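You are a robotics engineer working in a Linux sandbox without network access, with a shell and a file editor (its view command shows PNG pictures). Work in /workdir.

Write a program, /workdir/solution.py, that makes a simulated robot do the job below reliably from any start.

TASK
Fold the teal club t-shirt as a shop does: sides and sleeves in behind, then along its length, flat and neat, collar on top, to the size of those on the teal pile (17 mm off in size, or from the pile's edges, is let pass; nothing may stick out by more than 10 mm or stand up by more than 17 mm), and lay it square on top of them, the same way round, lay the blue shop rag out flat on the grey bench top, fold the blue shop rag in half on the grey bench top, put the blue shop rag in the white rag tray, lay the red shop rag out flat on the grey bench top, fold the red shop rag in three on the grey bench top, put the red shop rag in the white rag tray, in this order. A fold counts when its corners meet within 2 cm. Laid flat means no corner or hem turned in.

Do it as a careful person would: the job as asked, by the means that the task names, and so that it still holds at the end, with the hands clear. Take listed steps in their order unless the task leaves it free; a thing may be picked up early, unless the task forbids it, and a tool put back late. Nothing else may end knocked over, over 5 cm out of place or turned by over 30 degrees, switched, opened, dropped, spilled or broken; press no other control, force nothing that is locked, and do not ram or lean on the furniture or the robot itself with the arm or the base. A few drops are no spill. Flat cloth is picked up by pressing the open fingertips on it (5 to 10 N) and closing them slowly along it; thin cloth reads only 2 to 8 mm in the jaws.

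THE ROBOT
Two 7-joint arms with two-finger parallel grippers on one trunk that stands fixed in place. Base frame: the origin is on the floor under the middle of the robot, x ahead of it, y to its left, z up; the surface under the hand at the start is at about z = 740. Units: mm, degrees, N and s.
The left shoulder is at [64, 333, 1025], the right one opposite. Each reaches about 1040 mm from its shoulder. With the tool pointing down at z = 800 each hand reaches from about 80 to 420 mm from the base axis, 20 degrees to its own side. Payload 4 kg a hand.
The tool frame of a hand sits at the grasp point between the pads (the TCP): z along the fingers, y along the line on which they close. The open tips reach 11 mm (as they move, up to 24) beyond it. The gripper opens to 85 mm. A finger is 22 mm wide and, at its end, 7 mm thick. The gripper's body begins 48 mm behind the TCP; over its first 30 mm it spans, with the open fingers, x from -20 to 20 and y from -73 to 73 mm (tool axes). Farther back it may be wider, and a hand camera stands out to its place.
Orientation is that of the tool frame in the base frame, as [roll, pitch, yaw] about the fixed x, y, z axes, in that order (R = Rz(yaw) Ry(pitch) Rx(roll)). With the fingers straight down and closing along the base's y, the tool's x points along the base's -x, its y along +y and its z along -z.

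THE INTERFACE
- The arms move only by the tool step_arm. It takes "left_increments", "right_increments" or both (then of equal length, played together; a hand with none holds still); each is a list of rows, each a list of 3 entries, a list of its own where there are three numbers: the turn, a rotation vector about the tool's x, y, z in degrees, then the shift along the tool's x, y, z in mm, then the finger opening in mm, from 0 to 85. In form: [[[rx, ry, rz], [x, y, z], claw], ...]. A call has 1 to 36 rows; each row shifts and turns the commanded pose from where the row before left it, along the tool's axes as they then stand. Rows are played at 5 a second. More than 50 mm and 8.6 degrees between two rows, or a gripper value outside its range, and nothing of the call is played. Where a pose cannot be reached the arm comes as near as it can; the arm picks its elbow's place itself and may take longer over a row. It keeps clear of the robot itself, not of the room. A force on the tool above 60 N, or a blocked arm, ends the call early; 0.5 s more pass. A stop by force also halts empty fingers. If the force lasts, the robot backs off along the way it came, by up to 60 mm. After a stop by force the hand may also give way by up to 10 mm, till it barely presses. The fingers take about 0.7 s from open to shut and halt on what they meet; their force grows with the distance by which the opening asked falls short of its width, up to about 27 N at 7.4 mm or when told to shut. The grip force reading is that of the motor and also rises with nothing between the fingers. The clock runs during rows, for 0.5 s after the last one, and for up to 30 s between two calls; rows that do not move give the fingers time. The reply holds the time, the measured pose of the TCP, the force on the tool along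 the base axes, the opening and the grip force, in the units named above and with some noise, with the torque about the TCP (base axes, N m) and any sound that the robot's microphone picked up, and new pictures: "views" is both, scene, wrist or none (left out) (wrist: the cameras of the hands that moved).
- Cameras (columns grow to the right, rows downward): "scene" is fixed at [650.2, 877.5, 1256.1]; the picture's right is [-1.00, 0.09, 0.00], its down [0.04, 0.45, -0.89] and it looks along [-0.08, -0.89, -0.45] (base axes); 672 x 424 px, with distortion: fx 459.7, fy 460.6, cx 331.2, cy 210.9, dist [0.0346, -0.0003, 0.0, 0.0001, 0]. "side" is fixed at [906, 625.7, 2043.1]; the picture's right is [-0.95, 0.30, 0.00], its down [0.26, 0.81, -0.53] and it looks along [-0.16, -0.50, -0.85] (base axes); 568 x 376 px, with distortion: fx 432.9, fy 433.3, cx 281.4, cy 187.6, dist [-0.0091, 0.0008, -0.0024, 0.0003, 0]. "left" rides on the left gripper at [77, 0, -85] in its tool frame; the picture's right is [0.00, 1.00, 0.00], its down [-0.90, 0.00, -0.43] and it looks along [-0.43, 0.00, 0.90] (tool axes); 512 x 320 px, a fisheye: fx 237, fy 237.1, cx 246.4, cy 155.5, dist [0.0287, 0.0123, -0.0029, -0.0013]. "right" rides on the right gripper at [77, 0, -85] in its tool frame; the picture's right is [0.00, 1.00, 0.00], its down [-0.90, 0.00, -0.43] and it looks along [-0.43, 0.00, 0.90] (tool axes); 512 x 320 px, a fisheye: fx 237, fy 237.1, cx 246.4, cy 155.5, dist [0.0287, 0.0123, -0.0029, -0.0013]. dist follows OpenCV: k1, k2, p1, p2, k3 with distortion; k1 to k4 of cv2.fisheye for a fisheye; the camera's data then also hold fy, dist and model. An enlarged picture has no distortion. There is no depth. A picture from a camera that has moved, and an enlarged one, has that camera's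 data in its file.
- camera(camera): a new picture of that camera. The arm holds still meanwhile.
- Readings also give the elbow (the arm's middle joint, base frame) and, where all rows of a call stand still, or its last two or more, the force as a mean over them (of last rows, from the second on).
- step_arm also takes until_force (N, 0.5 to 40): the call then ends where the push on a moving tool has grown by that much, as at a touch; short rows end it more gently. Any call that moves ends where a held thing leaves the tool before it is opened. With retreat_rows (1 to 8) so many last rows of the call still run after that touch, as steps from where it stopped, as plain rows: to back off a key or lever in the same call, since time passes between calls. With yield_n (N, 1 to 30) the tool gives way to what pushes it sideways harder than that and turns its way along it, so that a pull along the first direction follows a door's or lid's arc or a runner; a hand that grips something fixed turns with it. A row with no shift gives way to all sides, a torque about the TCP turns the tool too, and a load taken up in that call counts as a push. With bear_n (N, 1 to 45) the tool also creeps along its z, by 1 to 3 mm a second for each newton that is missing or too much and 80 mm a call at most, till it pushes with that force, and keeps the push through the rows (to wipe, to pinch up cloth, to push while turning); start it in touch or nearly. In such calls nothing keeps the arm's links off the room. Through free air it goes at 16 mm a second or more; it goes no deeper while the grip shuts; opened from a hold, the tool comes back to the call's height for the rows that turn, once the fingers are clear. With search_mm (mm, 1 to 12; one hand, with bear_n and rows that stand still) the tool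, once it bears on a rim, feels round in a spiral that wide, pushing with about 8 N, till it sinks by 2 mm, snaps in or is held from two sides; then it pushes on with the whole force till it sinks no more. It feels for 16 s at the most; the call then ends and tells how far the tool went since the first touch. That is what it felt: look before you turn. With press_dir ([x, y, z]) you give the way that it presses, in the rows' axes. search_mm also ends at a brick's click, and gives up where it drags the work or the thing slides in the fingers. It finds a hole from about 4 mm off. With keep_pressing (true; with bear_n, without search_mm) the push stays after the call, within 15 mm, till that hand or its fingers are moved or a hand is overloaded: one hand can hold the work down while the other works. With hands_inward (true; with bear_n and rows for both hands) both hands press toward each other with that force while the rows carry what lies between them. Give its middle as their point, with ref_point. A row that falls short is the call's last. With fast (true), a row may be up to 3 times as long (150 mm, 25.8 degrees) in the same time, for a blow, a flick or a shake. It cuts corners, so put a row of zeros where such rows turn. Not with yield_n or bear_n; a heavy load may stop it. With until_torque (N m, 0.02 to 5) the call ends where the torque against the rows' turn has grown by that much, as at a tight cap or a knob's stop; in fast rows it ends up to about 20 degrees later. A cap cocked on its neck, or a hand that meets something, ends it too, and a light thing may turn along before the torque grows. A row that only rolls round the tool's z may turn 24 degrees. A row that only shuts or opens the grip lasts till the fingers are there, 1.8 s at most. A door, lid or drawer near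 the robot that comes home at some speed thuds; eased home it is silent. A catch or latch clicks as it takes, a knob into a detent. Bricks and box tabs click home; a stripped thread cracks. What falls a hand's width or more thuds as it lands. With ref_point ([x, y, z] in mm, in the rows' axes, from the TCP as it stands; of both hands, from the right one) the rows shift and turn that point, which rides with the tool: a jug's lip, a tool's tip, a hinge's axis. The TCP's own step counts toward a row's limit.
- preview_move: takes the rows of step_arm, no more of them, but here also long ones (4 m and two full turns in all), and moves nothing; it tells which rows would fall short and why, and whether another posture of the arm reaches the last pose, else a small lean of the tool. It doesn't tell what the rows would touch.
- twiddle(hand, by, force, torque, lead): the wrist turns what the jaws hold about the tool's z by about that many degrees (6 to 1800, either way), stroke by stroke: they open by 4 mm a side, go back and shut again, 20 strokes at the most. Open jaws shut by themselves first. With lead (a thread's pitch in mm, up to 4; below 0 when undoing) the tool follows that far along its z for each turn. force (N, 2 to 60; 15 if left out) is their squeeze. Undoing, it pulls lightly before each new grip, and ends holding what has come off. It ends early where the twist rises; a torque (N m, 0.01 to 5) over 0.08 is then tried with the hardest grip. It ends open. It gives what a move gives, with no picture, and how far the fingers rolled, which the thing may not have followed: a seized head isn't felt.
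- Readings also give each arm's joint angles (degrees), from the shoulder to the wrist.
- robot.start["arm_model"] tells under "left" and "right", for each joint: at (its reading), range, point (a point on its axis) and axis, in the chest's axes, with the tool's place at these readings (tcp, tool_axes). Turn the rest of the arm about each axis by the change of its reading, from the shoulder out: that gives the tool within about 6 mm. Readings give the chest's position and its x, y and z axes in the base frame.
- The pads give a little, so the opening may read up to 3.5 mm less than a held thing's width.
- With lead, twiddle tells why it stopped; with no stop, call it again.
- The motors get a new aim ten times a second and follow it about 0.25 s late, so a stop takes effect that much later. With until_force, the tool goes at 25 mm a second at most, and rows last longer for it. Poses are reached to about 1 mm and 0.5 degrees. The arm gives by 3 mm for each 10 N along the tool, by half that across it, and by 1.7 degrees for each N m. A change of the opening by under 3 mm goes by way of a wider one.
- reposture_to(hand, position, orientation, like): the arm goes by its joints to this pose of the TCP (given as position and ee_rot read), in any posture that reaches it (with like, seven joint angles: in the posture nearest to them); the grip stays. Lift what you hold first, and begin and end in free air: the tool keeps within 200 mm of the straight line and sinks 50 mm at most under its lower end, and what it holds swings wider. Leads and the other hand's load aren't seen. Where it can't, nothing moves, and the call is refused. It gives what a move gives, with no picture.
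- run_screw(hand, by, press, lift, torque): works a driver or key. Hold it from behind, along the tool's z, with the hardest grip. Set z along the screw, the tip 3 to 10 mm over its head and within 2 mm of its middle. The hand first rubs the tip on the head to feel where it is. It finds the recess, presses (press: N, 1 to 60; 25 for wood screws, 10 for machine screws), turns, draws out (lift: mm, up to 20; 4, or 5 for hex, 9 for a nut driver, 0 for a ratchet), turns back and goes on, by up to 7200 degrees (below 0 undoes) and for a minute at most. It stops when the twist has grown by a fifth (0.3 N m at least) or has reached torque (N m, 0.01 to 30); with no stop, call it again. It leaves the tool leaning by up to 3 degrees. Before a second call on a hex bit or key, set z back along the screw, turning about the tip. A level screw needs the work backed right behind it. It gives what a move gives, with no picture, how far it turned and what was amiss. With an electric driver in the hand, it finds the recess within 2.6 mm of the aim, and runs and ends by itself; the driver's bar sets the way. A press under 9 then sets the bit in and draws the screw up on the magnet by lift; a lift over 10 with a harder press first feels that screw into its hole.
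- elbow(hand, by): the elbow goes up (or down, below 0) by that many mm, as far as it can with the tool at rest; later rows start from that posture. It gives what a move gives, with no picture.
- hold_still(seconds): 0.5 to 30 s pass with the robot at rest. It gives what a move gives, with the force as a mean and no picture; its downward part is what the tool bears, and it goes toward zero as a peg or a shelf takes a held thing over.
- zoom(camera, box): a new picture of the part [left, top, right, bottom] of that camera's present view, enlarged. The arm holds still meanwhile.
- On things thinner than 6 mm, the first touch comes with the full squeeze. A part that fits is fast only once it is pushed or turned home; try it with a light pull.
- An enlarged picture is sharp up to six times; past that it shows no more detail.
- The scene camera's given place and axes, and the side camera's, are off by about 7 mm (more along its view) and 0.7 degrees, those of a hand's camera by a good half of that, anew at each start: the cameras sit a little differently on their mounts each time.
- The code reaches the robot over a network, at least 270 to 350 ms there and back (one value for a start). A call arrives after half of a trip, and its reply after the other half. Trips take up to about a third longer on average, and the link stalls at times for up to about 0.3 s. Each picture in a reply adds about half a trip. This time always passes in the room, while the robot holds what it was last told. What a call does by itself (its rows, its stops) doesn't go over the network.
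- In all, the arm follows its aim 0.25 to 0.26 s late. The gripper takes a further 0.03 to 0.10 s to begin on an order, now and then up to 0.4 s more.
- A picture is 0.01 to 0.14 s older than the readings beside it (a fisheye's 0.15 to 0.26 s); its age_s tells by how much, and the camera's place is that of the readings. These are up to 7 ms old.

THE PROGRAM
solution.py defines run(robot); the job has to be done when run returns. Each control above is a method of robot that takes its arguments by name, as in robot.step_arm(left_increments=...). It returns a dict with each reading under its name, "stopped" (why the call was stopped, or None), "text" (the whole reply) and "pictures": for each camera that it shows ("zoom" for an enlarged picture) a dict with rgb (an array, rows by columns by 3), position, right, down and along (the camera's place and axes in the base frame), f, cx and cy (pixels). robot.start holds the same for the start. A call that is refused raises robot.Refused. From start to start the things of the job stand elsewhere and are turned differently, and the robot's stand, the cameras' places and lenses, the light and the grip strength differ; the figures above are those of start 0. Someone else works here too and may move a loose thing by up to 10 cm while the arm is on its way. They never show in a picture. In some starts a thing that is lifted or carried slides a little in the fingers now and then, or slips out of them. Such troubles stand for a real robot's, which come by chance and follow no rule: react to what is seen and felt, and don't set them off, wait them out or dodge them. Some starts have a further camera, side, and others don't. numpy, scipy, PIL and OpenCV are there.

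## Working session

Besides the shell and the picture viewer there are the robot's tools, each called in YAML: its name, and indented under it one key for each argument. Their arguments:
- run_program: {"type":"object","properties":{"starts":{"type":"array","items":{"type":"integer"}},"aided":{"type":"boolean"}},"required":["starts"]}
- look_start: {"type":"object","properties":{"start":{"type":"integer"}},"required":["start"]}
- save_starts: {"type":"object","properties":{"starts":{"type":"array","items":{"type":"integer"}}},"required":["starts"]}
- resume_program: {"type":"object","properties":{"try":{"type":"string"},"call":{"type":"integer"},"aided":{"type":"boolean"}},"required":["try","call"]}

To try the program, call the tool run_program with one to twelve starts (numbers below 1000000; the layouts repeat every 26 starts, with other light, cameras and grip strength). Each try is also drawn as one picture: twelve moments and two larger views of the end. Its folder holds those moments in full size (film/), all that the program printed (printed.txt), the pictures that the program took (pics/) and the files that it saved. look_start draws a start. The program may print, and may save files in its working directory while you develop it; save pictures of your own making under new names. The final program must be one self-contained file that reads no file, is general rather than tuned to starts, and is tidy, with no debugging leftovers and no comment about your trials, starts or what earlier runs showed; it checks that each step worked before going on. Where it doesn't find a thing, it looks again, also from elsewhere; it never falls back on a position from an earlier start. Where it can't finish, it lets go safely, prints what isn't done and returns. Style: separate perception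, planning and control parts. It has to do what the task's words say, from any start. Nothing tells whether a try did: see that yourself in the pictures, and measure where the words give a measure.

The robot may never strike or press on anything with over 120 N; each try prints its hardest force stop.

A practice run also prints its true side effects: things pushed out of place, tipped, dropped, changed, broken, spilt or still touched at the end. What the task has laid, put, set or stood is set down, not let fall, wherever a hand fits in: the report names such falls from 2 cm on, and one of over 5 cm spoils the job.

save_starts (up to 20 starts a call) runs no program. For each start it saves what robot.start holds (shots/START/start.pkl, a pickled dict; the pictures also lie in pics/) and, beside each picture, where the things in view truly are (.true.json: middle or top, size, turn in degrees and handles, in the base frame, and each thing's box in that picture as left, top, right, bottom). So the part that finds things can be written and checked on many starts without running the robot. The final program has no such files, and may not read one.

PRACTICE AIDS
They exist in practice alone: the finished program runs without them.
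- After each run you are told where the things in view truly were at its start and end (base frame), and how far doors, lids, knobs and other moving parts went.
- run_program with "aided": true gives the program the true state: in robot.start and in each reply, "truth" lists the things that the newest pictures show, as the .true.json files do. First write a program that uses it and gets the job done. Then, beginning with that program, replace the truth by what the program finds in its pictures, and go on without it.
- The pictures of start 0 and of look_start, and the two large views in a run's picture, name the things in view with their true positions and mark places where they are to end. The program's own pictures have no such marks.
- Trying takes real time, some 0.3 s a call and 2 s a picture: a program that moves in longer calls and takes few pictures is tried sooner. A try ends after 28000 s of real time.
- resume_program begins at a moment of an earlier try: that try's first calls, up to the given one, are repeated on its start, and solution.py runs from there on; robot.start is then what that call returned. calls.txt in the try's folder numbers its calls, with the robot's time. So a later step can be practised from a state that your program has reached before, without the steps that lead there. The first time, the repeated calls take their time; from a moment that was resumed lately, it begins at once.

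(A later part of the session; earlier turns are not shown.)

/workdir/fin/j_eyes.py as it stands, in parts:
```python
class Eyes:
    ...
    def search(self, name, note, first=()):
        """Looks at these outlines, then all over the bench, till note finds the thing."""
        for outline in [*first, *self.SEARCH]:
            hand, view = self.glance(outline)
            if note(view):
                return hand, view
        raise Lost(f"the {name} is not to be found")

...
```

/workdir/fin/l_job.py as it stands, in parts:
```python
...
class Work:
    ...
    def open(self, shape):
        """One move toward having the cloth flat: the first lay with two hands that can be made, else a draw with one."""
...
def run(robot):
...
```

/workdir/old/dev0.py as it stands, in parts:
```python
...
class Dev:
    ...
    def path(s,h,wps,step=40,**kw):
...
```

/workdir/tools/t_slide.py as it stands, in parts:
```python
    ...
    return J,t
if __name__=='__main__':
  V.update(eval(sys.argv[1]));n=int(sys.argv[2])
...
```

```bash
cd /workdir; cat fin/a_head.py fin/j_eyes.py; cat tools/mock2.py | head -60
```

```text
"""Folds the t-shirt onto its pile, then the blue rag and the red rag into their tray.

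Each cloth is lifted and laid out with both hands till it is seen to be flat, then folded and put
away. Every step is checked in the pictures of the hands' cameras, and done over if it went wrong.
Lengths are in mm and angles in degrees, in the robot's base frame.
"""

import contextlib
import copy
import functools
import itertools
import math

import cv2
import numpy as np
from scipy import ndimage
from scipy.optimize import least_squares, minimize
from scipy.spatial.transform import Rotation

HANDS = ("left", "right")
OTHER = {"left": "right", "right": "left"}
SIDE = {"left": 1.0, "right": -1.0}
BENCH = 740.0
TRAY_SIZE = (330.0, 200.0)
TRAY_FLOOR = BENCH + 4
TRAY_RIM = BENCH + 28
PILE_SIZE = (217.0, 179.0)  # as its top shows from above
PILE_TOP = BENCH + 40
CLOTHS = {"teal": "t-shirt", "blue": "blue rag", "red": "red rag"}


class Trouble(Exception):
    """A step could not be carried out."""


class NoWay(Trouble):
    """The arms cannot make a move; nothing was done."""


class Lost(Trouble):
    """A thing is nowhere to be seen."""


class Slip(Trouble):
    """The fingers did not get the cloth, or lost it."""


class Miss(Slip):
    """A pinch that has to be exact did not take at these grips; the cloth has not been lifted."""

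    def __init__(self, indices):
        super().__init__("the fingers did not get the fold")
        self.indices = indices


class Untidy(Trouble):
    """A cloth did not come to lie as it should; undo is the move that takes it up again."""

    def __init__(self, flaw, undo):
        super().__init__(flaw)
        self.undo = undo


# Pictures in which nothing can be made out end in a failed lookup or fit.
MISHAPS = (Trouble, IndexError, ValueError)


def unit(v):
    v = np.asarray(v, float)
    return v / max(np.linalg.norm(v), 1e-9)


def length(v):
    return float(np.linalg.norm(v))


def heading(v):
    return math.degrees(math.atan2(v[1], v[0]))


def direction(degrees):
    return np.array([math.cos(math.radians(degrees)), math.sin(math.radians(degrees))])


def left_of(v):
    return np.array([-v[1], v[0]])


def rotated(points, degrees):
    axis = direction(degrees)
    return np.asarray(points, float) @ np.array([axis, left_of(axis)])


def wrap(degrees, period=360.0):
    return (degrees + period / 2) % period - period / 2


class Eyes:
    """Takes the hands' cameras to where they are needed and keeps the room up to date."""

    WHOLE = Grid((170, -760), (1010, 860), 3.0)
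    SEARCH = [Box(centre, (1, 0), (380, 520)).outline()
              for centre in itertools.product((430, 760), (0, 400, -350))]

    def __init__(self, body):
        self.body, self.room = body, body.room
        self.mounts, self.colours, self.sample = {}, {}, None

    def view(self, hand, picture):
        return View(picture, self.mounts[hand], self.colours[hand])

    def survey(self):
        """Looks over the bench, calibrates the cameras and finds everything."""
        body, room, shots = self.body, self.room, []
        for x, ys, height, turn in ((480, (460, -330), 540, 0), (620, (290, -290), 480, 80), (660, (200, -200), 270, -50)):
            yaws = {h: 180 - turn * SIDE[h] for h in HANDS}
            body.travel({h: body.arms[h].posed((x, y, BENCH + height), yaws[h], -10 * direction(yaws[h]), CAMERA_ON_TOOL)
                         for h, y in zip(HANDS, ys)}, dict.fromkeys(HANDS, 85))
            shots += [(h, body.picture(h)) for h in HANDS]
            if len(shots) == 2:
                rough = View(shots[1][1], bench_colour=bench_colour(View(shots[1][1])))
                room.right = bench_end(Sight(self.WHOLE, BENCH, [rough]), -1) + 15
        self.mounts = calibrate(shots)
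        self.colours = {h: bench_colour(View(picture)) for h, picture in shots[2:4]}
        views = [self.view(*shot) for shot in shots]
        self.sample = views[0]
        room.left = bench_end(Sight(self.WHOLE, BENCH, views[:1]), 1)
        room.right = bench_end(Sight(self.WHOLE, BENCH, views[1:2]), -1)
        self.note_pile(views[0])
        self.note_tray(views[1])
        if not room.pile:
            self.search("pile", self.note_pile)
        if not room.tray:
            self.search("tray", self.note_tray)
        sight = Sight(self.WHOLE, BENCH + 3, views[:4])
        for cloth in CLOTHS:
            mask = self.patch(sight, cloth)
            if mask is not None:
                room.cloths[cloth] = Shape(sight, mask)

    def glance(self, outline):
        """A view of as much of an outline as can be seen at once, and the hand that has it."""
        for hand, pose in camera_poses(self.body.arms, self.sample, outline)[:6]:
            try:
                self.body.travel({hand: pose}, dict.fromkeys(HANDS, 85))
            except Trouble:
                continue
            return hand, self.view(hand, self.body.picture(hand))
        raise Trouble("no camera can be brought there")

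    def closer(self, hand, view, outline, z):
        """An enlarged view of an outline."""
        spots = view.project(outline, z)
        size = np.array(view.rgb.shape[1::-1]) - 1
        box = [*np.clip(spots.min(0) - 10, 0, size - 40), *np.clip(spots.max(0) + 10, 40, size)]
        return self.view(hand, self.body.enlarged(hand, box))

    def search(self, name, note, first=()):
        """Looks at these outlines, then all over the bench, till note finds the thing."""
        for outline in [*first, *self.SEARCH]:
            hand, view = self.glance(outline)
            if note(view):
                return hand, view
        raise Lost(f"the {name} is not to be found")

    def note_pile(self, view):
        known = self.room.pile
        found = find_pile(Sight(self.WHOLE, PILE_TOP, [view]), known.centre if known else None)
        if found and view.sees(found.outline(5), PILE_TOP).all() and np.abs(found.size - PILE_SIZE).max() < 22:
            self.room.pile = found
            return True
        return False

    def note_tray(self, view):
        wall = view.meet(view.rays((400.0, self.room.right), BENCH), TRAY_RIM)[1]
        found = find_tray(Sight(self.WHOLE, TRAY_RIM, [view]), wall)
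        if found and view.sees(found.outline(), TRAY_RIM).sum() >= 3:
            self.room.tray = found
            return True
        return False

    def pile(self):
        """Where the pile stands now."""
        hand, view = self.search("pile", self.note_pile, [self.room.pile.outline(50)] * 2)
        box = self.room.pile
        close = self.closer(hand, view, box.outline(20), PILE_TOP)
        self.room.pile = find_pile(Sight(Grid.around(box.outline(), 40, 1.0), PILE_TOP, [view, close])) or box
        return self.room.pile

    def tray(self):
        """Where the tray stands now."""
        self.search("tray", self.note_tray, [self.room.tray.outline(30)] * 2)
        return self.room.tray

    def patch(self, sight, cloth, with_pile=False):
        places = sight.grid.places()
        without = (places[..., 1] > self.room.left + 60) | (places[..., 1] < self.room.right - 30)
        if cloth == "teal" and not with_pile:
            without |= sight.taken_by(self.room.pile, PILE_TOP)
        found = sight.cloths(cloth, 4000, without)
        return found[0] if found else None

    def look(self, cloth, expected=None, z=BENCH + 3, with_pile=False):
        """The shape of a cloth, from as many views as it takes to see all of it."""
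        if expected is None and cloth in self.room.cloths:
            expected = self.room.cloths[cloth].rim
        areas = list(self.SEARCH) if expected is None else [Box.around(expected, (1, 0)).outline(25), *self.SEARCH]
        views, outline = [], None
        for _ in range(len(areas) + 2):
            if outline is None and not areas:
                break
            hand, view = self.glance(areas.pop(0) if outline is None else outline)
            views.append(view)
            sight = Sight(self.WHOLE, z, views)
            mask = self.patch(sight, cloth, with_pile)
            if mask is None:
                continue
            cut, points = sight.cut_off(mask), sight.grid.points(mask)
            if len(cut) and len(views) < 4:
                outline = Box.around(cut, (1, 0)).outline(70)
                continue
            views.append(self.closer(hand, view, points, z))
            sight = Sight(Grid.around(points, 70, 1.0), z, views)
            mask = self.patch(sight, cloth, with_pile)
            if mask is not None:
                self.room.cloths[cloth] = Shape(sight, mask)
                return self.room.cloths[cloth]
        raise Lost(f"the {CLOTHS[cloth]} is not to be found")


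"""Kinematic mock with origami cloth: python3 tools/mock.py start (runs solution.py in out/mock_START)"""
import sys,os,pickle,inspect,time,numpy as np,cv2
from scipy.spatial.transform import Rotation as Ro
S=int(sys.argv[1]);src=open(os.environ.get('SOL','/workdir/solution.py')).read()
os.makedirs(f'/workdir/out/mock_{S}',exist_ok=True);os.chdir(f'/workdir/out/mock_{S}');os.system('rm -f *')
G={};exec(compile(src,'/workdir/solution.py','exec'),G);globals().update({k:v for k,v in G.items() if k not in('S','src','run','os','D')})
T=pickle.load(open('/workdir/out/layouts.pkl','rb'))[S];off=T['grey bench top_top']['top'][1]+10
PILES={0:(369,433,-77),1:(505,532,-82),3:(452,399,-98),5:(407,396,-95),7:(379,468,-62),8:(465,477,-90),9:(390,484,-85),11:(406,486,-119),14:(421,488,-90),15:(498,536,-94),16:(464,480,-77),19:(406,483,-107)}
rng=np.random.default_rng(S);p=PILES.get(S,(rng.uniform(370,500),390+off+rng.uniform(0,45),rng.uniform(-119,-62)))
pile=Box(p[:2],direction(p[2]+90),(217,179));t=T['white rag tray'];tray=Box(t['centre'][:2],direction(t['yaw']),(330,200))
NAMES=dict(teal='teal club t-shirt',blue='blue shop rag',red='red shop rag')
COL=dict(teal=(70,110,113),blue=(72,90,135),red=(180,78,75))
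class Cloth:
    def __init__(s,c):
        P=SHIRT if c=='teal' else RAG;g=Grid.around(P,3,1.5);s.m=g.points(g.fill(P));s.c=c;s.z=742
        s.p=np.array(T[NAMES[c]]['centre'][:2])+rotated(s.m-s.m.mean(0),40+S*0)*0.42;s.up=np.ones(len(s.m),bool);s.lay=np.zeros(len(s.m))
        s.pink=(np.linalg.norm(s.m-(150,0),axis=1)<36)&(c=='teal')
C={c:Cloth(c) for c in COL};TG=Grid((0,-900),(1200,1000),2.)
noise=cv2.GaussianBlur(rng.normal(0,1,TG.shape).astype(np.float32),(0,0),2.5)*25
def layers():
    P=TG.places();im=np.dstack([120+noise]*3);im[(P[...,1]<-630+off)|(P[...,1]>610+off)|(P[...,0]>1020)]=(170,150,140);im[P[...,0]<200]=40
    out=[(740,im,None)];im2=np.zeros_like(im);m2=TG.fill(tray.outline());im2[m2]=(180,168,163);out.append((768,im2,m2))
    im3=np.zeros_like(im);m3=TG.fill(pile.outline());im3[m3]=COL['teal'];im3[np.linalg.norm(P-pile.at(-43,0),axis=-1)<33]=(220,150,168);out.append((780,im3,m3))
    for c in C.values():
        im=np.zeros(TG.shape+(3,),np.float32);m=np.zeros(TG.shape,bool);o=np.argsort(c.lay,kind='stable');i=np.clip(np.round(TG.index(c.p[o])).astype(int),0,np.array(TG.shape)-1)
        im[i[:,0],i[:,1]]=np.where((c.pink&c.up)[o,None],(220,150,168),COL[c.c]);m[i[:,0],i[:,1]]=1
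        h=ndimage.binary_closing(m,iterations=2)&~m;im[h]=COL[c.c];out.append((c.z,im,m|h))
    return out
class Robot:
    class Refused(Exception): pass
    def __init__(s):
        s.start=pickle.load(open(f'/workdir/shots/{S}/start.pkl','rb'));s.arm={h:Arm(s.start['arm_model'][h],np.array(s.start['chest position'])) for h in HANDS}
        s.q={h:np.array(s.start[h+'_joint angles'],float) for h in HANDS};s.w=dict.fromkeys(HANDS,85.);s.t=0;s.held={};s.tex=None
        s.pic=s.start['pictures']['left']
    def fk(s,h): return s.arm[h].forward(s.q[h])[:2]
    def tip(s,h): p,A=s.fk(h);return p+A[:,2]*24
    def reply(s,**k):
        r=dict(t=round(s.t,1),stopped=None,text='',pictures={})
        for h in HANDS:
            p,A=s.fk(h);r.update({h+'_position':p.round(1).tolist(),h+'_ee_rot':Ro.from_matrix(A).as_euler('xyz',True).tolist(),h+'_joint angles':s.q[h].tolist(),h+'_force':[0,0,0],h+'_width':3. if h in s.held else s.w[h],h+'_gripper_force':0})
        r.update(k);return r
    def step_arm(s,left_increments=None,right_increments=None,bear_n=None,until_force=None,**k):
        R={h:r for h,r in zip(HANDS,(left_increments,right_increments)) if r};n=len(next(iter(R.values())));assert n<=36
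        cmd={h:list(s.fk(h)) for h in R};s.t+=1.0+(2 if bear_n else 0)
        for i in range(n):
            s.t+=0.2
            for h in R:
                rv,sh,w=R[h][i];assert length(rv)<=8.6*(3 if k.get('fast') else 1) and length(sh)<=50*(3 if k.get('fast') else 1) and 0<=w<=85,(rv,sh,w)
                cmd[h][0]=cmd[h][0]+cmd[h][1]@sh;cmd[h][1]=cmd[h][1]@Ro.from_rotvec(rv,degrees=True).as_matrix()
                pose=s.arm[h].pose_of(cmd[h][0],Ro.from_matrix(cmd[h][1]).as_euler('xyz',True),s.q[h]);q=s.arm[h].solve(s.q[h],pose,20)
                if q is None: print('SHORT',h,pose);return s.reply()
                s.q[h]=q
                if w<1 and s.w[h]>=1 and bear_n:
                    tp=s.tip(h)[:2];c=min(C.values(),key=lambda c:np.linalg.norm(c.p-tp,axis=1).min());d=np.linalg.norm(c.p-tp,axis=1)
                    if d.min()<12: j=(d-0.01*c.lay).argmin();s.held[h]=dict(c=c,j=j,p0=tp,path=[])
                if h in s.held: s.held[h]['path'].append(s.tip(h))
                s.w[h]=w
            if s.held and all(s.w[h]>5 for h in s.held): s.drop()
            if until_force and len(s.held)==2:
                a,b=s.held.values()
```

```bash
cd /workdir; cat > tools/at.py <<'E'
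"""at.py out.png pattern run... : montage of zoom pics at the printed lines"""
import sys,re,glob,cv2,numpy as np,os
def calls(r): return [(int(l.split()[0]),float(l.split()[1]),l.split()[3]) for l in open(r+'/calls.txt') if l[0].isdigit()]
def hits(r,pat):
    C=calls(r);P=sorted(glob.glob(r+'/pics/*_zoom*.png'),key=lambda f:int(os.path.basename(f).split('_')[0]));Z=[c for c in C if c[2]=='zoom']
    assert len(P)==len(Z),(r,len(P),len(Z))
    for l in open(r+'/printed.txt'):
        if re.search(pat,l):
            t=float(l.split()[0]);k=[i for i,c in enumerate(Z) if c[1]<=t+0.6]
            if k: yield l.strip(),P[k[-1]],Z[k[-1]][0]
def mont(ims,out,W=380,H=330,n=4):
    T=[]
    for txt,im in ims:
        s=min(W/im.shape[1],H/im.shape[0]);im=cv2.resize(im,None,fx=s,fy=s,interpolation=cv2.INTER_AREA);c=np.zeros((H,W,3),np.uint8);c[:im.shape[0],:im.shape[1]]=im
        cv2.putText(c,txt,(2,14),0,0.5,(0,255,255),1,cv2.LINE_AA);T.append(c)
    while len(T)%n:T.append(T[0]*0)
    cv2.imwrite(out,np.vstack([np.hstack(T[i:i+n]) for i in range(0,len(T),n)]))
if __name__=='__main__':
    ims=[]
    for r in sys.argv[3:]:
        for l,f,c in hits(r,sys.argv[2]): ims.append((f"{r.split('start')[1]} c{c} {l.split()[0]}s {l.split(':')[-1][-14:]}",cv2.imread(f)))
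    mont(ims,sys.argv[1]);print(len(ims))
E
python3 tools/at.py out/p.png "is on the pile" runs/072_start*; python3 tools/at.py out/q.png "t-shirt is folded" runs/072_start*; python3 tools/at.py out/r.png "sides folded in" runs/072_start*
```

```text
15
18
17
```

View /workdir/out/p.png

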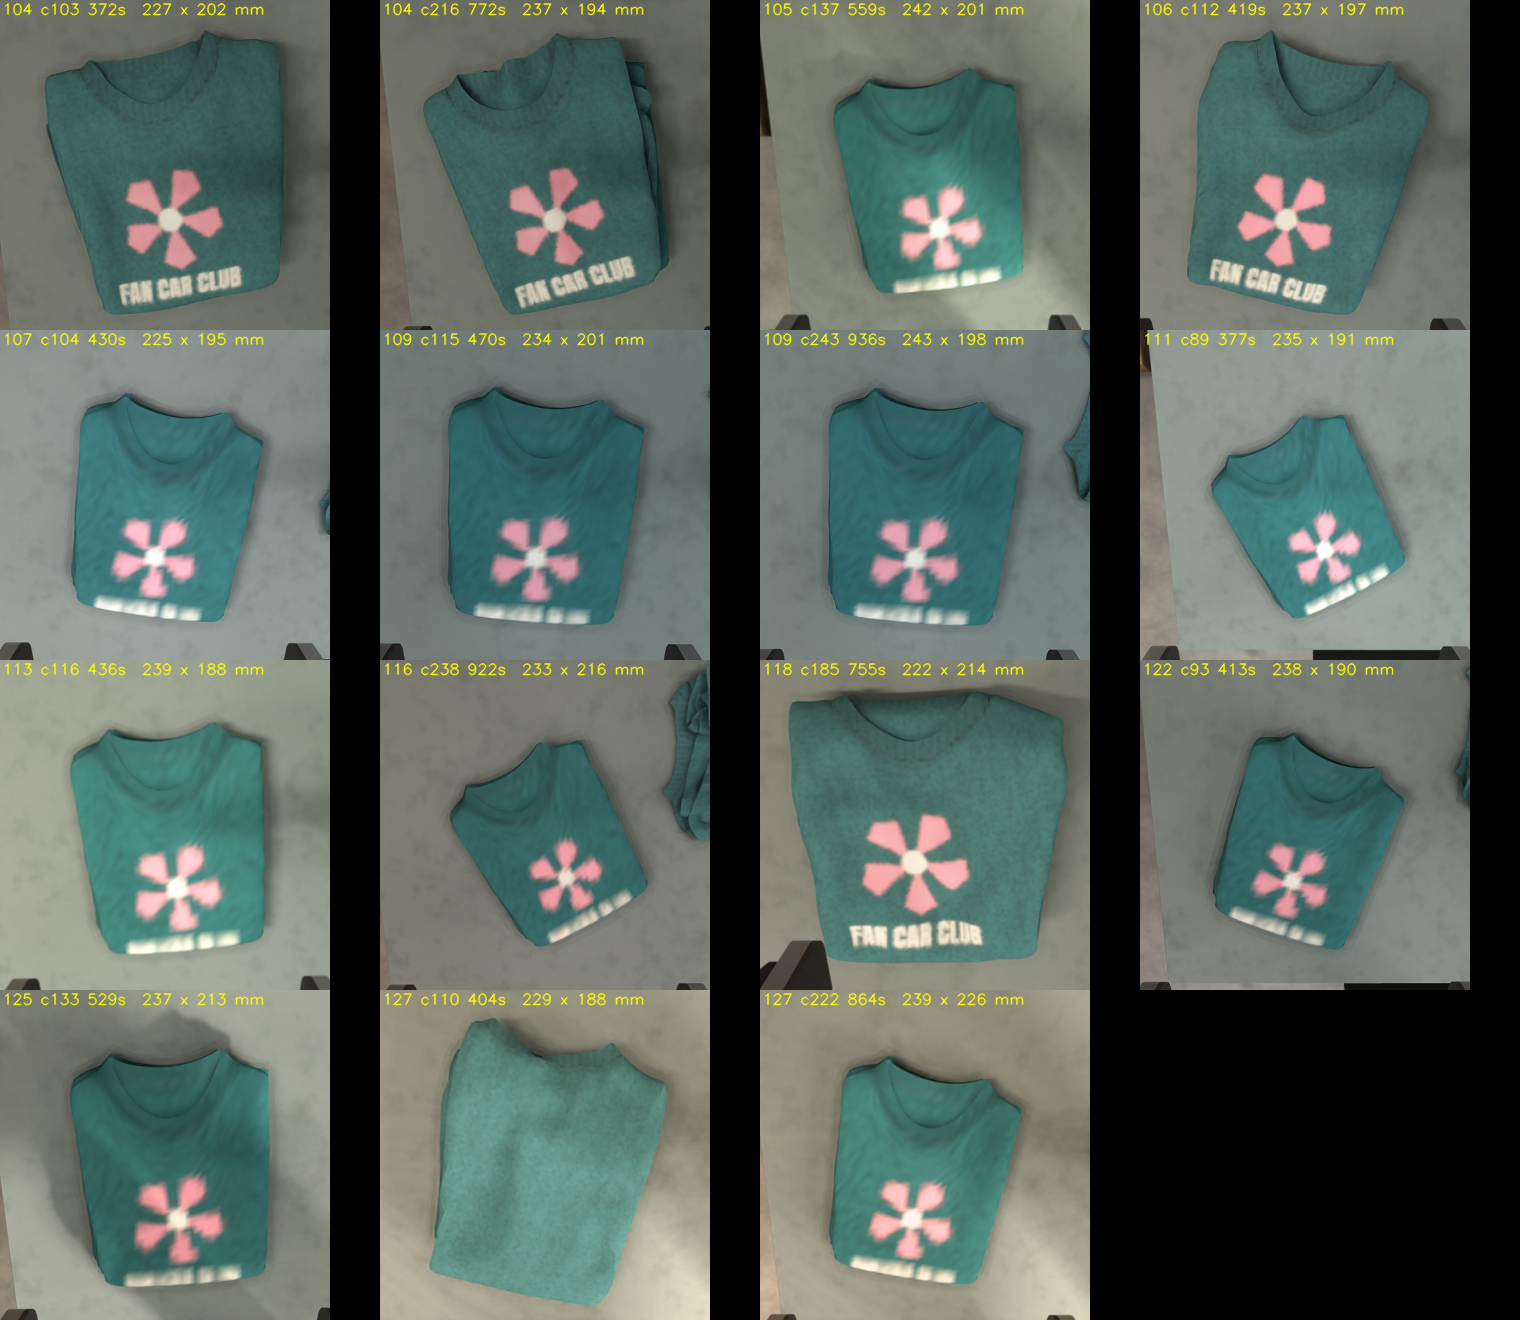

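View /workdir/out/q.png

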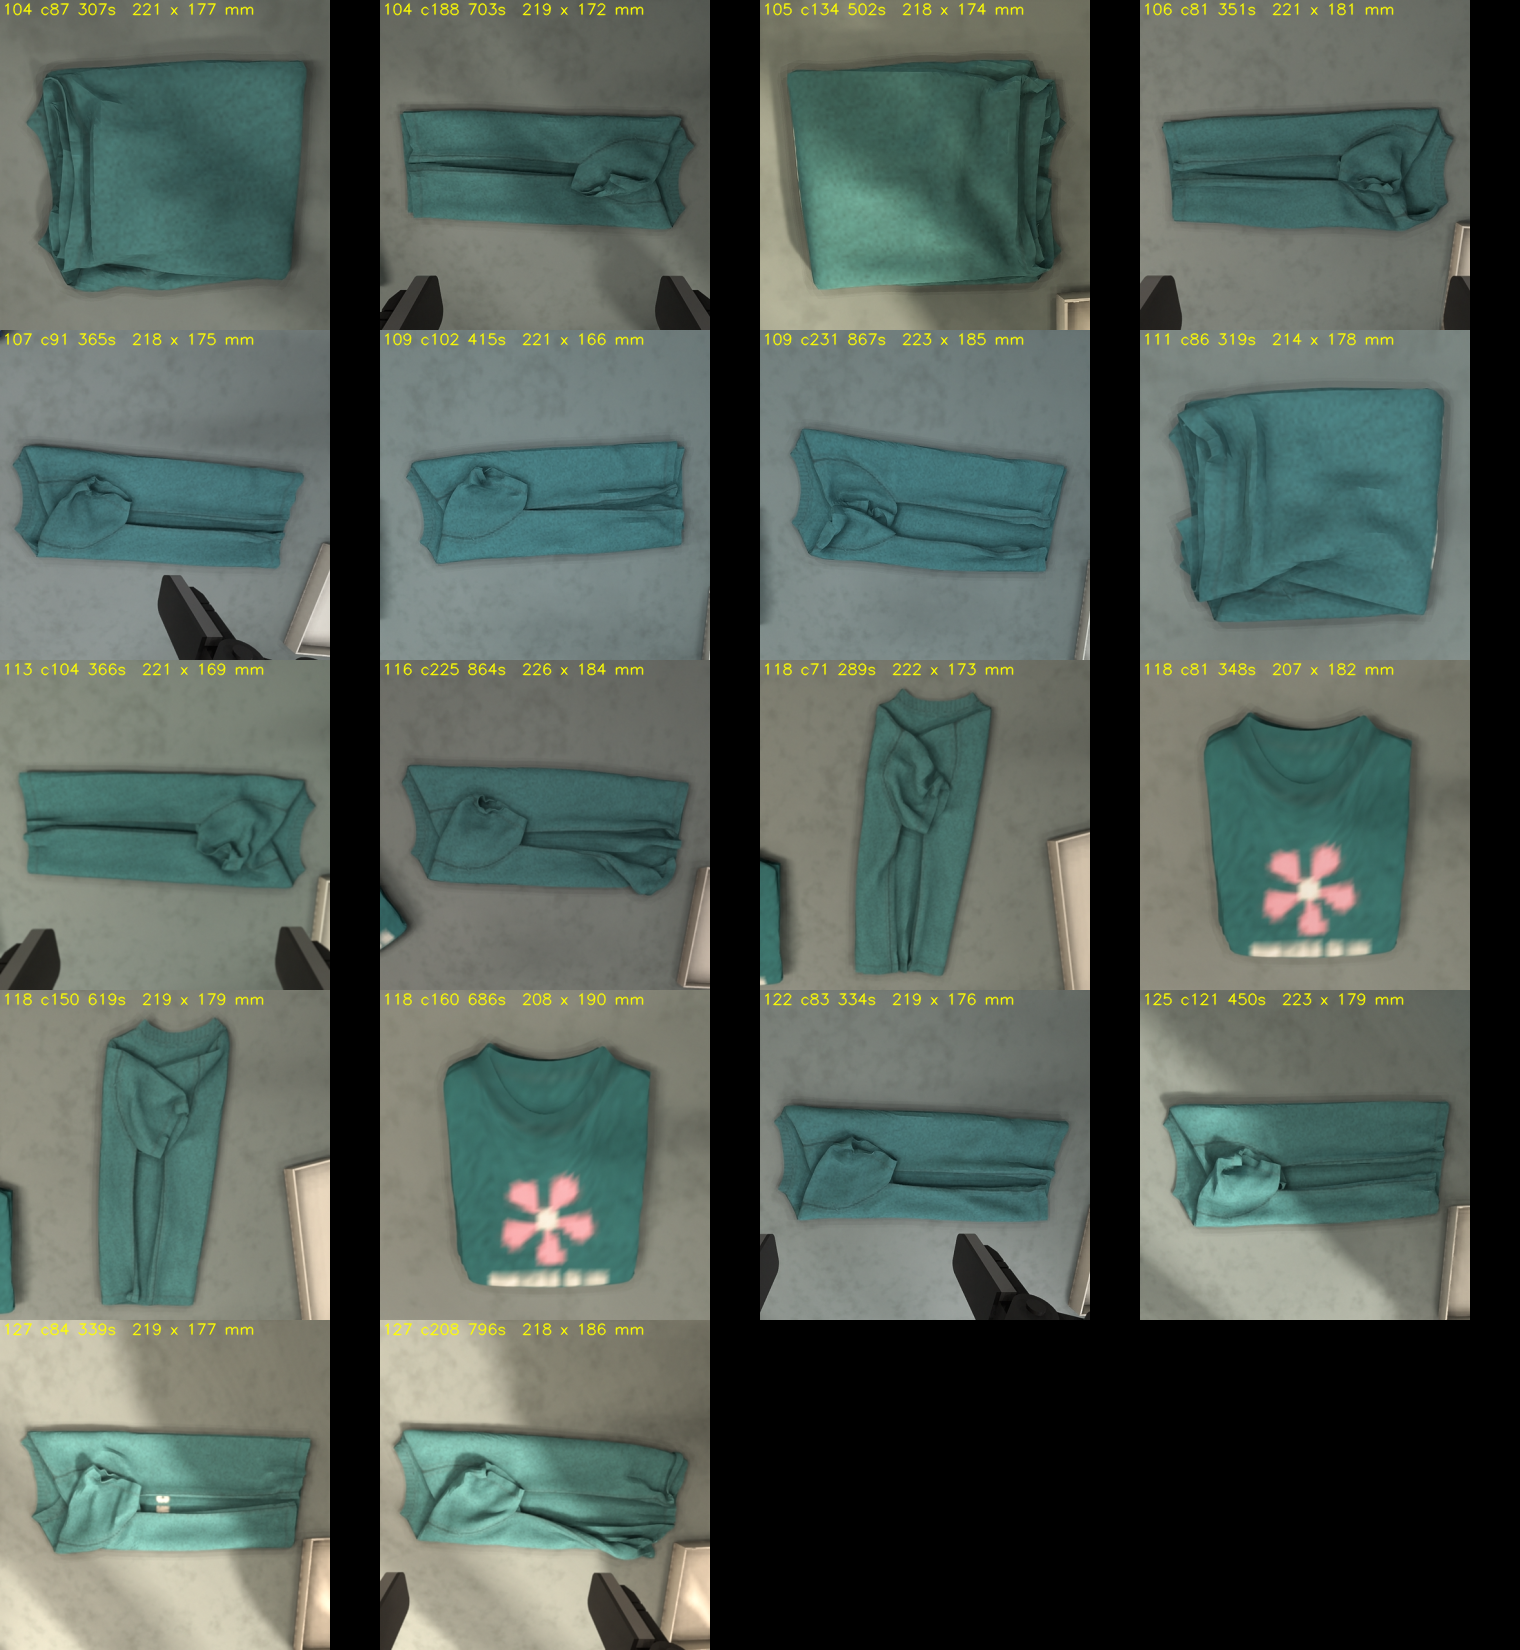

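```bash
cd /workdir; cat fin/d_cam.py fin/e_see.py; cat runs/072_start104/pics/003_left.json | head -c 900; ls runs/072_start104/pics | sed -n 9,30p
```

```text
# ======================================================================================
# Perception: cameras
# ======================================================================================

class Grid:
    """A top view of part of the bench: rows run toward the robot, columns to its right."""

    def __init__(self, low, high, cell):
        self.cell = cell
        self.corner = np.array(high, float)
        self.shape = tuple(int(v) for v in np.ceil((self.corner - np.asarray(low)) / cell))

    @classmethod
    def around(cls, points, margin, cell):
        points = np.reshape(points, (-1, 2))
        return cls(points.min(0) - margin, points.max(0) + margin, cell)

    def places(self):
        return self.corner - self.cell * np.stack(np.indices(self.shape), -1)

    def place(self, cells):
        return self.corner - self.cell * np.asarray(cells, float)

    def index(self, places):
        return (self.corner - np.asarray(places, float)) / self.cell

    def points(self, mask):
        return self.place(np.argwhere(mask))

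    def read(self, image, places):
        cells = np.moveaxis(self.index(places), -1, 0)
        return ndimage.map_coordinates(image, cells, order=1, mode="nearest")

    def fill(self, polygon):
        mask = np.zeros(self.shape, np.uint8)
        cv2.fillPoly(mask, [np.round(self.index(polygon)[:, ::-1] * 8).astype(np.int32)], 1, shift=3)
        return mask > 0


class View:
    """A picture of a hand's camera; mount corrects the camera's turn (radians) and place."""

    FINGER = np.array([[x, y, z] for x in (-12, 12) for y, z in ((40, 11), (51, 11), (39, -25), (80, -25), (80, -70))])
    PALM = np.array([[x, y, z] for x in (-22, 30) for y in (-80, 80) for z in (-44, -80)])

    def __init__(self, picture, mount=np.zeros(6), bench_colour=(0.0, 0.0)):
        self.rgb, self.bench_colour = picture["rgb"], bench_colour
        self.given_axes = np.array([picture["right"], picture["down"], picture["along"]], float)
        self.given_place = np.array(picture["position"], float)
        self.focal = np.array([picture["f"], picture.get("fy", picture["f"])], float)
        self.middle = np.array([picture["cx"], picture["cy"]], float)
        self.bend = np.array(picture["dist"], float) if picture.get("model") == "fisheye" else None
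        self.clear = self.clear_of_fingers()
        self.correct(mount)

    def from_pose(self, pose):
        """The view that the camera will have at a pose of its hand."""
        view, axes = copy.copy(self), tool_axes(pose)
        view.axes, view.place = CAMERA_AXES @ axes.T, pose[:3] + axes @ CAMERA_ON_TOOL
        return view

    def correct(self, mount):
        self.axes = Rotation.from_rotvec(mount[:3]).as_matrix() @ self.given_axes
        self.place = self.given_place + mount[3:] @ self.given_axes

    def pixels(self, rays):
        across = np.hypot(rays[..., 0], rays[..., 1]) + 1e-9
        angle = np.arctan2(across, rays[..., 2])
        if self.bend is None:
            radius = np.tan(np.minimum(angle, 1.3))
        else:
            radius = angle * np.polyval([*self.bend[::-1], 1], np.minimum(angle, 1.3) ** 2)
        return rays[..., :2] * (radius / across)[..., None] * self.focal + self.middle

    def rays(self, places, z):
        """The lines of sight to places at a height, in the camera's axes."""
        places = np.asarray(places, float)
        return (np.concatenate([places, np.full(places.shape[:-1] + (1,), z)], -1) - self.place) @ self.axes.T

    def project(self, places, z):
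        return self.pixels(self.rays(places, z))

    def meet(self, rays, z):
        """Where lines of sight meet a height."""
        rays = rays @ self.axes
        return self.place[:2] + rays[..., :2] * (z - self.place[2]) / rays[..., 2:]

    def clear_of_fingers(self):
        """The pixels that the open fingers do not hide."""
        mask = np.ones(self.rgb.shape[:2], np.uint8)
        for part in (self.FINGER, self.FINGER * (1, -1, 1), self.PALM):
            rays = (part - CAMERA_ON_TOOL) @ CAMERA_AXES.T
            outline = np.concatenate([a + (rays - a) * t for a in rays for t in (0, 0.25, 0.5)])
            spots = np.clip(self.pixels(outline), -4000, 4000).astype(np.int32)
            cv2.fillConvexPoly(mask, cv2.convexHull(spots), 0)
        return mask

    def sees(self, places, z):
        rays = self.rays(places, z)
        spots = np.moveaxis(self.pixels(rays)[..., ::-1], -1, 0)
        return (ndimage.map_coordinates(self.clear, spots, order=0) > 0) & (
            rays[..., 2] > 0.52 * np.linalg.norm(rays, axis=-1))

    def top(self, grid, z):
        """The picture as seen from straight above, and where it holds anything."""
        places = grid.places()
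        spots = self.project(places, z).astype(np.float32)
        return cv2.remap(self.rgb, spots, None, cv2.INTER_CUBIC, borderMode=cv2.BORDER_REPLICATE), self.sees(places, z)


def log_colours(image, blur=0.8):
    """Brightness, redness and blueness, on scales on which the light only adds an offset."""
    red, green, blue = np.moveaxis(np.log(cv2.GaussianBlur(image.astype(np.float32), (0, 0), blur) + 3), -1, 0)
    return np.stack([(red + green + blue) / 3, red - green, blue - green], -1)


def grain_matches(first, second, grid, reach):
    """Pairs of places at which two top views show the same patch of the bench's grain."""
    (a, a_good), (b, b_good) = first, second
    half, pairs = 18, []
    both = cv2.erode((a_good & b_good).astype(np.uint8), np.ones((2 * half + 1,) * 2), borderValue=0)
    edge = half + reach
    for row in range(edge, grid.shape[0] - edge, half):
        for column in range(edge, grid.shape[1] - edge, half):
            if not both[row, column]:
                continue
            score = cv2.matchTemplate(b[row - edge:row + edge + 1, column - edge:column + edge + 1],
                                      a[row - half:row + half + 1, column - half:column + half + 1],
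                                      cv2.TM_CCOEFF_NORMED)
            i, k = np.unravel_index(score.argmax(), score.shape)
            if score[i, k] > 0.5 and 0 < i < 2 * reach and 0 < k < 2 * reach:
                fine = [(s[0] - s[2]) / (2 * (s[0] - 2 * s[1] + s[2]) - 1e-9)
                        for s in (score[i - 1:i + 2, k], score[i, k - 1:k + 2])]
                pairs.append([(row, column), (row + i - reach + fine[0], column + k - reach + fine[1])])
    return grid.place(np.reshape(pairs, (-1, 2, 2)))


def bench_grain(view, grid):
    image, seen = view.top(grid, BENCH)
    colours = log_colours(image)
    usual = np.median(colours[seen], axis=0)
    good = seen & (np.abs(colours - usual) < (0.45, 0.07, 0.07)).all(-1)
    grain = colours[..., 0] - cv2.GaussianBlur(colours[..., 0], (0, 0), 5)
    return np.clip(grain, -0.06, 0.06), cv2.morphologyEx(good.astype(np.uint8), cv2.MORPH_CLOSE, np.ones((3, 3))) > 0


def calibrate(shots):
    """The mounts of the hands' cameras that make these pictures agree on the bench's grain."""
    grid = Grid((220, -500), (960, 560), 2.0)
    views = [View(picture) for _, picture in shots]
    doubt = np.array(2 * ([0.007] * 3 + [3.0] * 3))

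    def apply(errors):
        mounts = dict(zip(HANDS, (errors * doubt).reshape(2, 6)))
        for (hand, _), view in zip(shots, views):
            view.correct(mounts[hand])
        return mounts

    def misses(errors):
        apply(errors)
        return np.concatenate([(a.meet(ra, BENCH) - b.meet(rb, BENCH)).ravel() for a, ra, b, rb in links] + [errors])

    errors = np.zeros(12)
    for reach in (10, 3):
        apply(errors)
        grains = [bench_grain(view, grid) for view in views]
        links = []
        for i, k in itertools.combinations(range(len(views)), 2):
            pairs = grain_matches(grains[i], grains[k], grid, reach)
            links.append((views[i], views[i].rays(pairs[:, 0], BENCH), views[k], views[k].rays(pairs[:, 1], BENCH)))
        errors = least_squares(misses, errors, loss="soft_l1").x
    return apply(errors)


# ======================================================================================
# Perception: things on the bench
# ======================================================================================

class Box:
    """A rectangle on the bench: its middle, the way its length points, its length and width."""

    def __init__(self, centre, axis, size):
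        self.centre, self.axis, self.size = np.array(centre, float), unit(axis), np.array(size, float)

    @classmethod
    def around(cls, points, hint):
        """The least rectangle round the points, with the axis that lies nearest to hint."""
        centre, size, angle = cv2.minAreaRect(np.asarray(points, np.float32))
        quarters = round(wrap(heading(hint) - angle) / 90)
        return cls(centre, direction(angle + 90 * quarters), size[::-1] if quarters % 2 else size)

    def at(self, along, across):
        return self.centre + along * self.axis + across * left_of(self.axis)

    def local(self, places):
        return (np.asarray(places) - self.centre) @ np.array([self.axis, left_of(self.axis)]).T

    def outline(self, margin=0.0):
        half = self.size / 2 + margin
        return np.array([self.at(*(half * signs)) for signs in ((1, 1), (1, -1), (-1, -1), (-1, 1))])

    def reaching(self, points):
        """This box with the end that its axis points to moved out to the farthest of these points."""
        more = self.local(points)[:, 0].max() - self.size[0] / 2
        return Box(self.at(more / 2, 0), self.axis, self.size + (more, 0))

    def overhang(self, points):
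        """How far points reach beyond the ends and beyond the sides."""
        return np.abs(self.local(points)).max(0) - self.size / 2

    def distance(self, places):
        return np.linalg.norm(np.maximum(np.abs(self.local(places)) - self.size / 2, 0), axis=-1)


class Sight:
    """Pictures merged into one top view of colours, measured against the bench's colour."""

    def __init__(self, grid, z, views):
        self.grid, self.z = grid, z
        self.colours = np.zeros(grid.shape + (3,), np.float32)
        self.merit = np.zeros(grid.shape)
        self.slant = np.zeros(grid.shape + (2,))
        for view in views:
            self.add(view)

    def add(self, view):
        image, seen = view.top(self.grid, self.z)
        colours = log_colours(image, 1.0 / self.grid.cell + 0.2) - (0, *view.bench_colour)
        bare = seen & (np.abs(colours[..., 1:]) < 0.05).all(-1)
        colours[..., 0] -= np.median(colours[..., 0][bare]) if bare.any() else 4.7
        height = view.place[2] - self.z
        slant = (view.place[:2] - self.grid.places()) / height
        merit = seen * view.focal[0] / height / (1 + (slant ** 2).sum(-1))
        better = merit > self.merit
        self.colours[better], self.merit[better], self.slant[better] = colours[better], merit[better], slant[better]

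    def taken_by(self, box, top):
        """Where the pictures show a box of this height."""
        places = self.grid.places()
        return (box.distance(places) < 14) | (box.distance(places + self.slant * (top - self.z)) < 6)

    def tint(self, name):
        bright, red, blue = np.moveaxis(self.colours, -1, 0)
        return (self.merit > 0) & {
            "teal": (red < -0.22) & (blue < -0.6 * red) & (blue > -0.2),
            "blue": (blue > 0.2) & (red < 0) & (blue > -0.9 * red),
            "red": (red > 0.42) & (blue > -0.2) & (blue < 0.04),
            "pink": (red > 0.13) & (red < 0.65) & (blue > 0.035) & (blue < 0.2),
            "bench": (np.abs(red) < 0.045) & (np.abs(blue) < 0.1)}[name]

    def cloths(self, colour, least, without=False):
        """The patches of this colour, with their prints, of at least so many square mm; largest first."""
        mask = self.tint(colour)
        if colour == "teal":
            near = ndimage.distance_transform_edt(~mask) * self.grid.cell < 22
            printed = self.tint("pink") | ((self.colours[..., 0] > 0.4) & ndimage.binary_erosion(
                near, iterations=round(22 / self.grid.cell)))
            mask |= near & printed
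        mask = ndimage.binary_opening(ndimage.binary_closing(mask) & ~np.asarray(without))
        labels, count = ndimage.label(mask)
        found = [ndimage.binary_fill_holes(labels == 1 + i) for i, size in enumerate(np.bincount(labels.ravel())[1:])
                 if size * self.grid.cell ** 2 > least / 2]
        return sorted((m for m in found if self.area(m) > least), key=self.area, reverse=True)

    def area(self, mask):
        return mask.sum() * self.grid.cell ** 2

    def cut_off(self, mask):
        """The places at which a patch runs out of what was seen."""
        unseen = ndimage.binary_dilation(self.merit == 0, iterations=3, border_value=1)
        return self.grid.points(mask & unseen)


def bench_colour(view):
    image, seen = view.top(Grid((250, -400), (750, 400), 4.0), BENCH)
    tints = log_colours(image)[seen][:, 1:]
    usual = np.median(tints, axis=0)
    return np.median(tints[(np.abs(tints - usual) < 0.08).all(-1)], axis=0)


def bench_end(sight, side):
    """The first edge, going out to one side, that runs straight along the whole bench."""
    grid = sight.grid
    places = grid.places()
    things = sight.tint("teal") | sight.tint("blue") | sight.tint("red") | (sight.merit == 0)
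    band = (places[..., 0] > 220) & ~ndimage.binary_dilation(things, iterations=6)
    steps = ndimage.gaussian_filter(sight.colours, (2, 1, 0), (0, 1, 0)) * (1, 4, 4)
    columns = np.flatnonzero((band.sum(0) * grid.cell > 150) & (side * places[0, :, 1] > 400))[::-side]
    strength = np.array([length(np.median(steps[band[:, c], c], axis=0)) for c in columns])
    first = np.flatnonzero(strength > 0.35 * strength.max())[0]
    return places[0, columns[first + strength[first:first + 3].argmax()], 1]


def find_pile(sight, near=None):
    """The top shirt of the pile, its axis pointing to the collar; None if it isn't in view."""
    pink = sight.tint("pink")
    best, found = 0.0, None
    for mask in sight.cloths("teal", 20000):
        points, flower = sight.grid.points(mask), sight.grid.points(mask & pink)
        if sight.area(mask & pink) < 1200:
            continue
        box = Box.around(points, points.mean(0) - flower.mean(0))
        filled = sight.area(mask) / box.size.prod()
        if filled > best and (near is None or length(box.centre - near) < 160):
            best, found = filled, box
    return found


def find_tray(sight, wall):
    """The tray's rim, in a top view at the rim's height; wall is where that view leaves the bench."""
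    grid = sight.grid
    bright, red, _ = np.moveaxis(sight.colours, -1, 0)
    places = grid.places()
    known = (sight.merit > 0) & (places[..., 0] > 200) & (places[..., 1] > wall)
    covered = ndimage.binary_dilation(sight.tint("red") | sight.tint("blue") | sight.tint("teal"), iterations=3)
    known &= ~covered
    white = known * (np.clip(red / 0.08, 0, 1) + np.clip(bright / 0.3, 0, 1) - 0.9).astype(np.float32)
    slopes = [known * ndimage.gaussian_filter(bright, 1.5 / grid.cell, order) / grid.cell for order in ((1, 0), (0, 1))]
    stamp = Grid((-210, -210), (210, 210), grid.cell)
    tries = []
    for angle in range(0, 180, 4):
        shape = stamp.fill(Box((0, 0), direction(angle), TRAY_SIZE).outline()).astype(np.float32)
        score = cv2.filter2D(white, -1, shape / shape.sum(), borderType=cv2.BORDER_CONSTANT)
        tries.append((score.max(), *grid.place(np.unravel_index(score.argmax(), score.shape)), angle))
    score, *rough = max(tries)
    if score < 0.1 * max(1 - covered[grid.fill(Box(rough[:2], direction(rough[2]), TRAY_SIZE).outline())].mean(), 0.4):
        return None

    def edge(guess):
        box = Box(guess[:2], direction(guess[2]), TRAY_SIZE)
        corners, total = box.outline(), 0.0
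        for a, b in zip(corners, np.roll(corners, 1, 0)):
            along, out = np.linspace(a, b, 40), unit((a + b) / 2 - box.centre)
            total += np.clip(out[0] * grid.read(slopes[0], along) + out[1] * grid.read(slopes[1], along),
                             -0.02, 0.05).mean()
        return total

    for steps in ((4, 4, 1.5), (1, 1, 0.4)):
        rough = max((rough + np.multiply(k, steps) for k in itertools.product(range(-3, 4), repeat=3)), key=edge)
    return Box(rough[:2], direction(rough[2]), TRAY_SIZE)


{"position": [477.6, 460.2, 1279.8], "right": [-0.0036, -1.0, 0.0018], "down": [-0.9646, 0.0039, 0.2634], "along": [-0.2634, -0.0007, -0.9646], "f": 237.0, "cx": 246.4, "cy": 155.5, "fy": 237.1, "dist": [0.0287, 0.0123, -0.0029, -0.0013], "model": "fisheye", "age_s": 0.241}003_left.json
003_left.png
004_right.json
004_right.png
006_left.json
006_left.png
007_right.json
007_right.png
010_left.json
010_left.png
012_right.json
012_right.png
015_left.json
015_left.png
016_zoom.json
016_zoom.png
025_left.json
025_left.png
026_zoom.json
026_zoom.png
029_left.json
029_left.png
```

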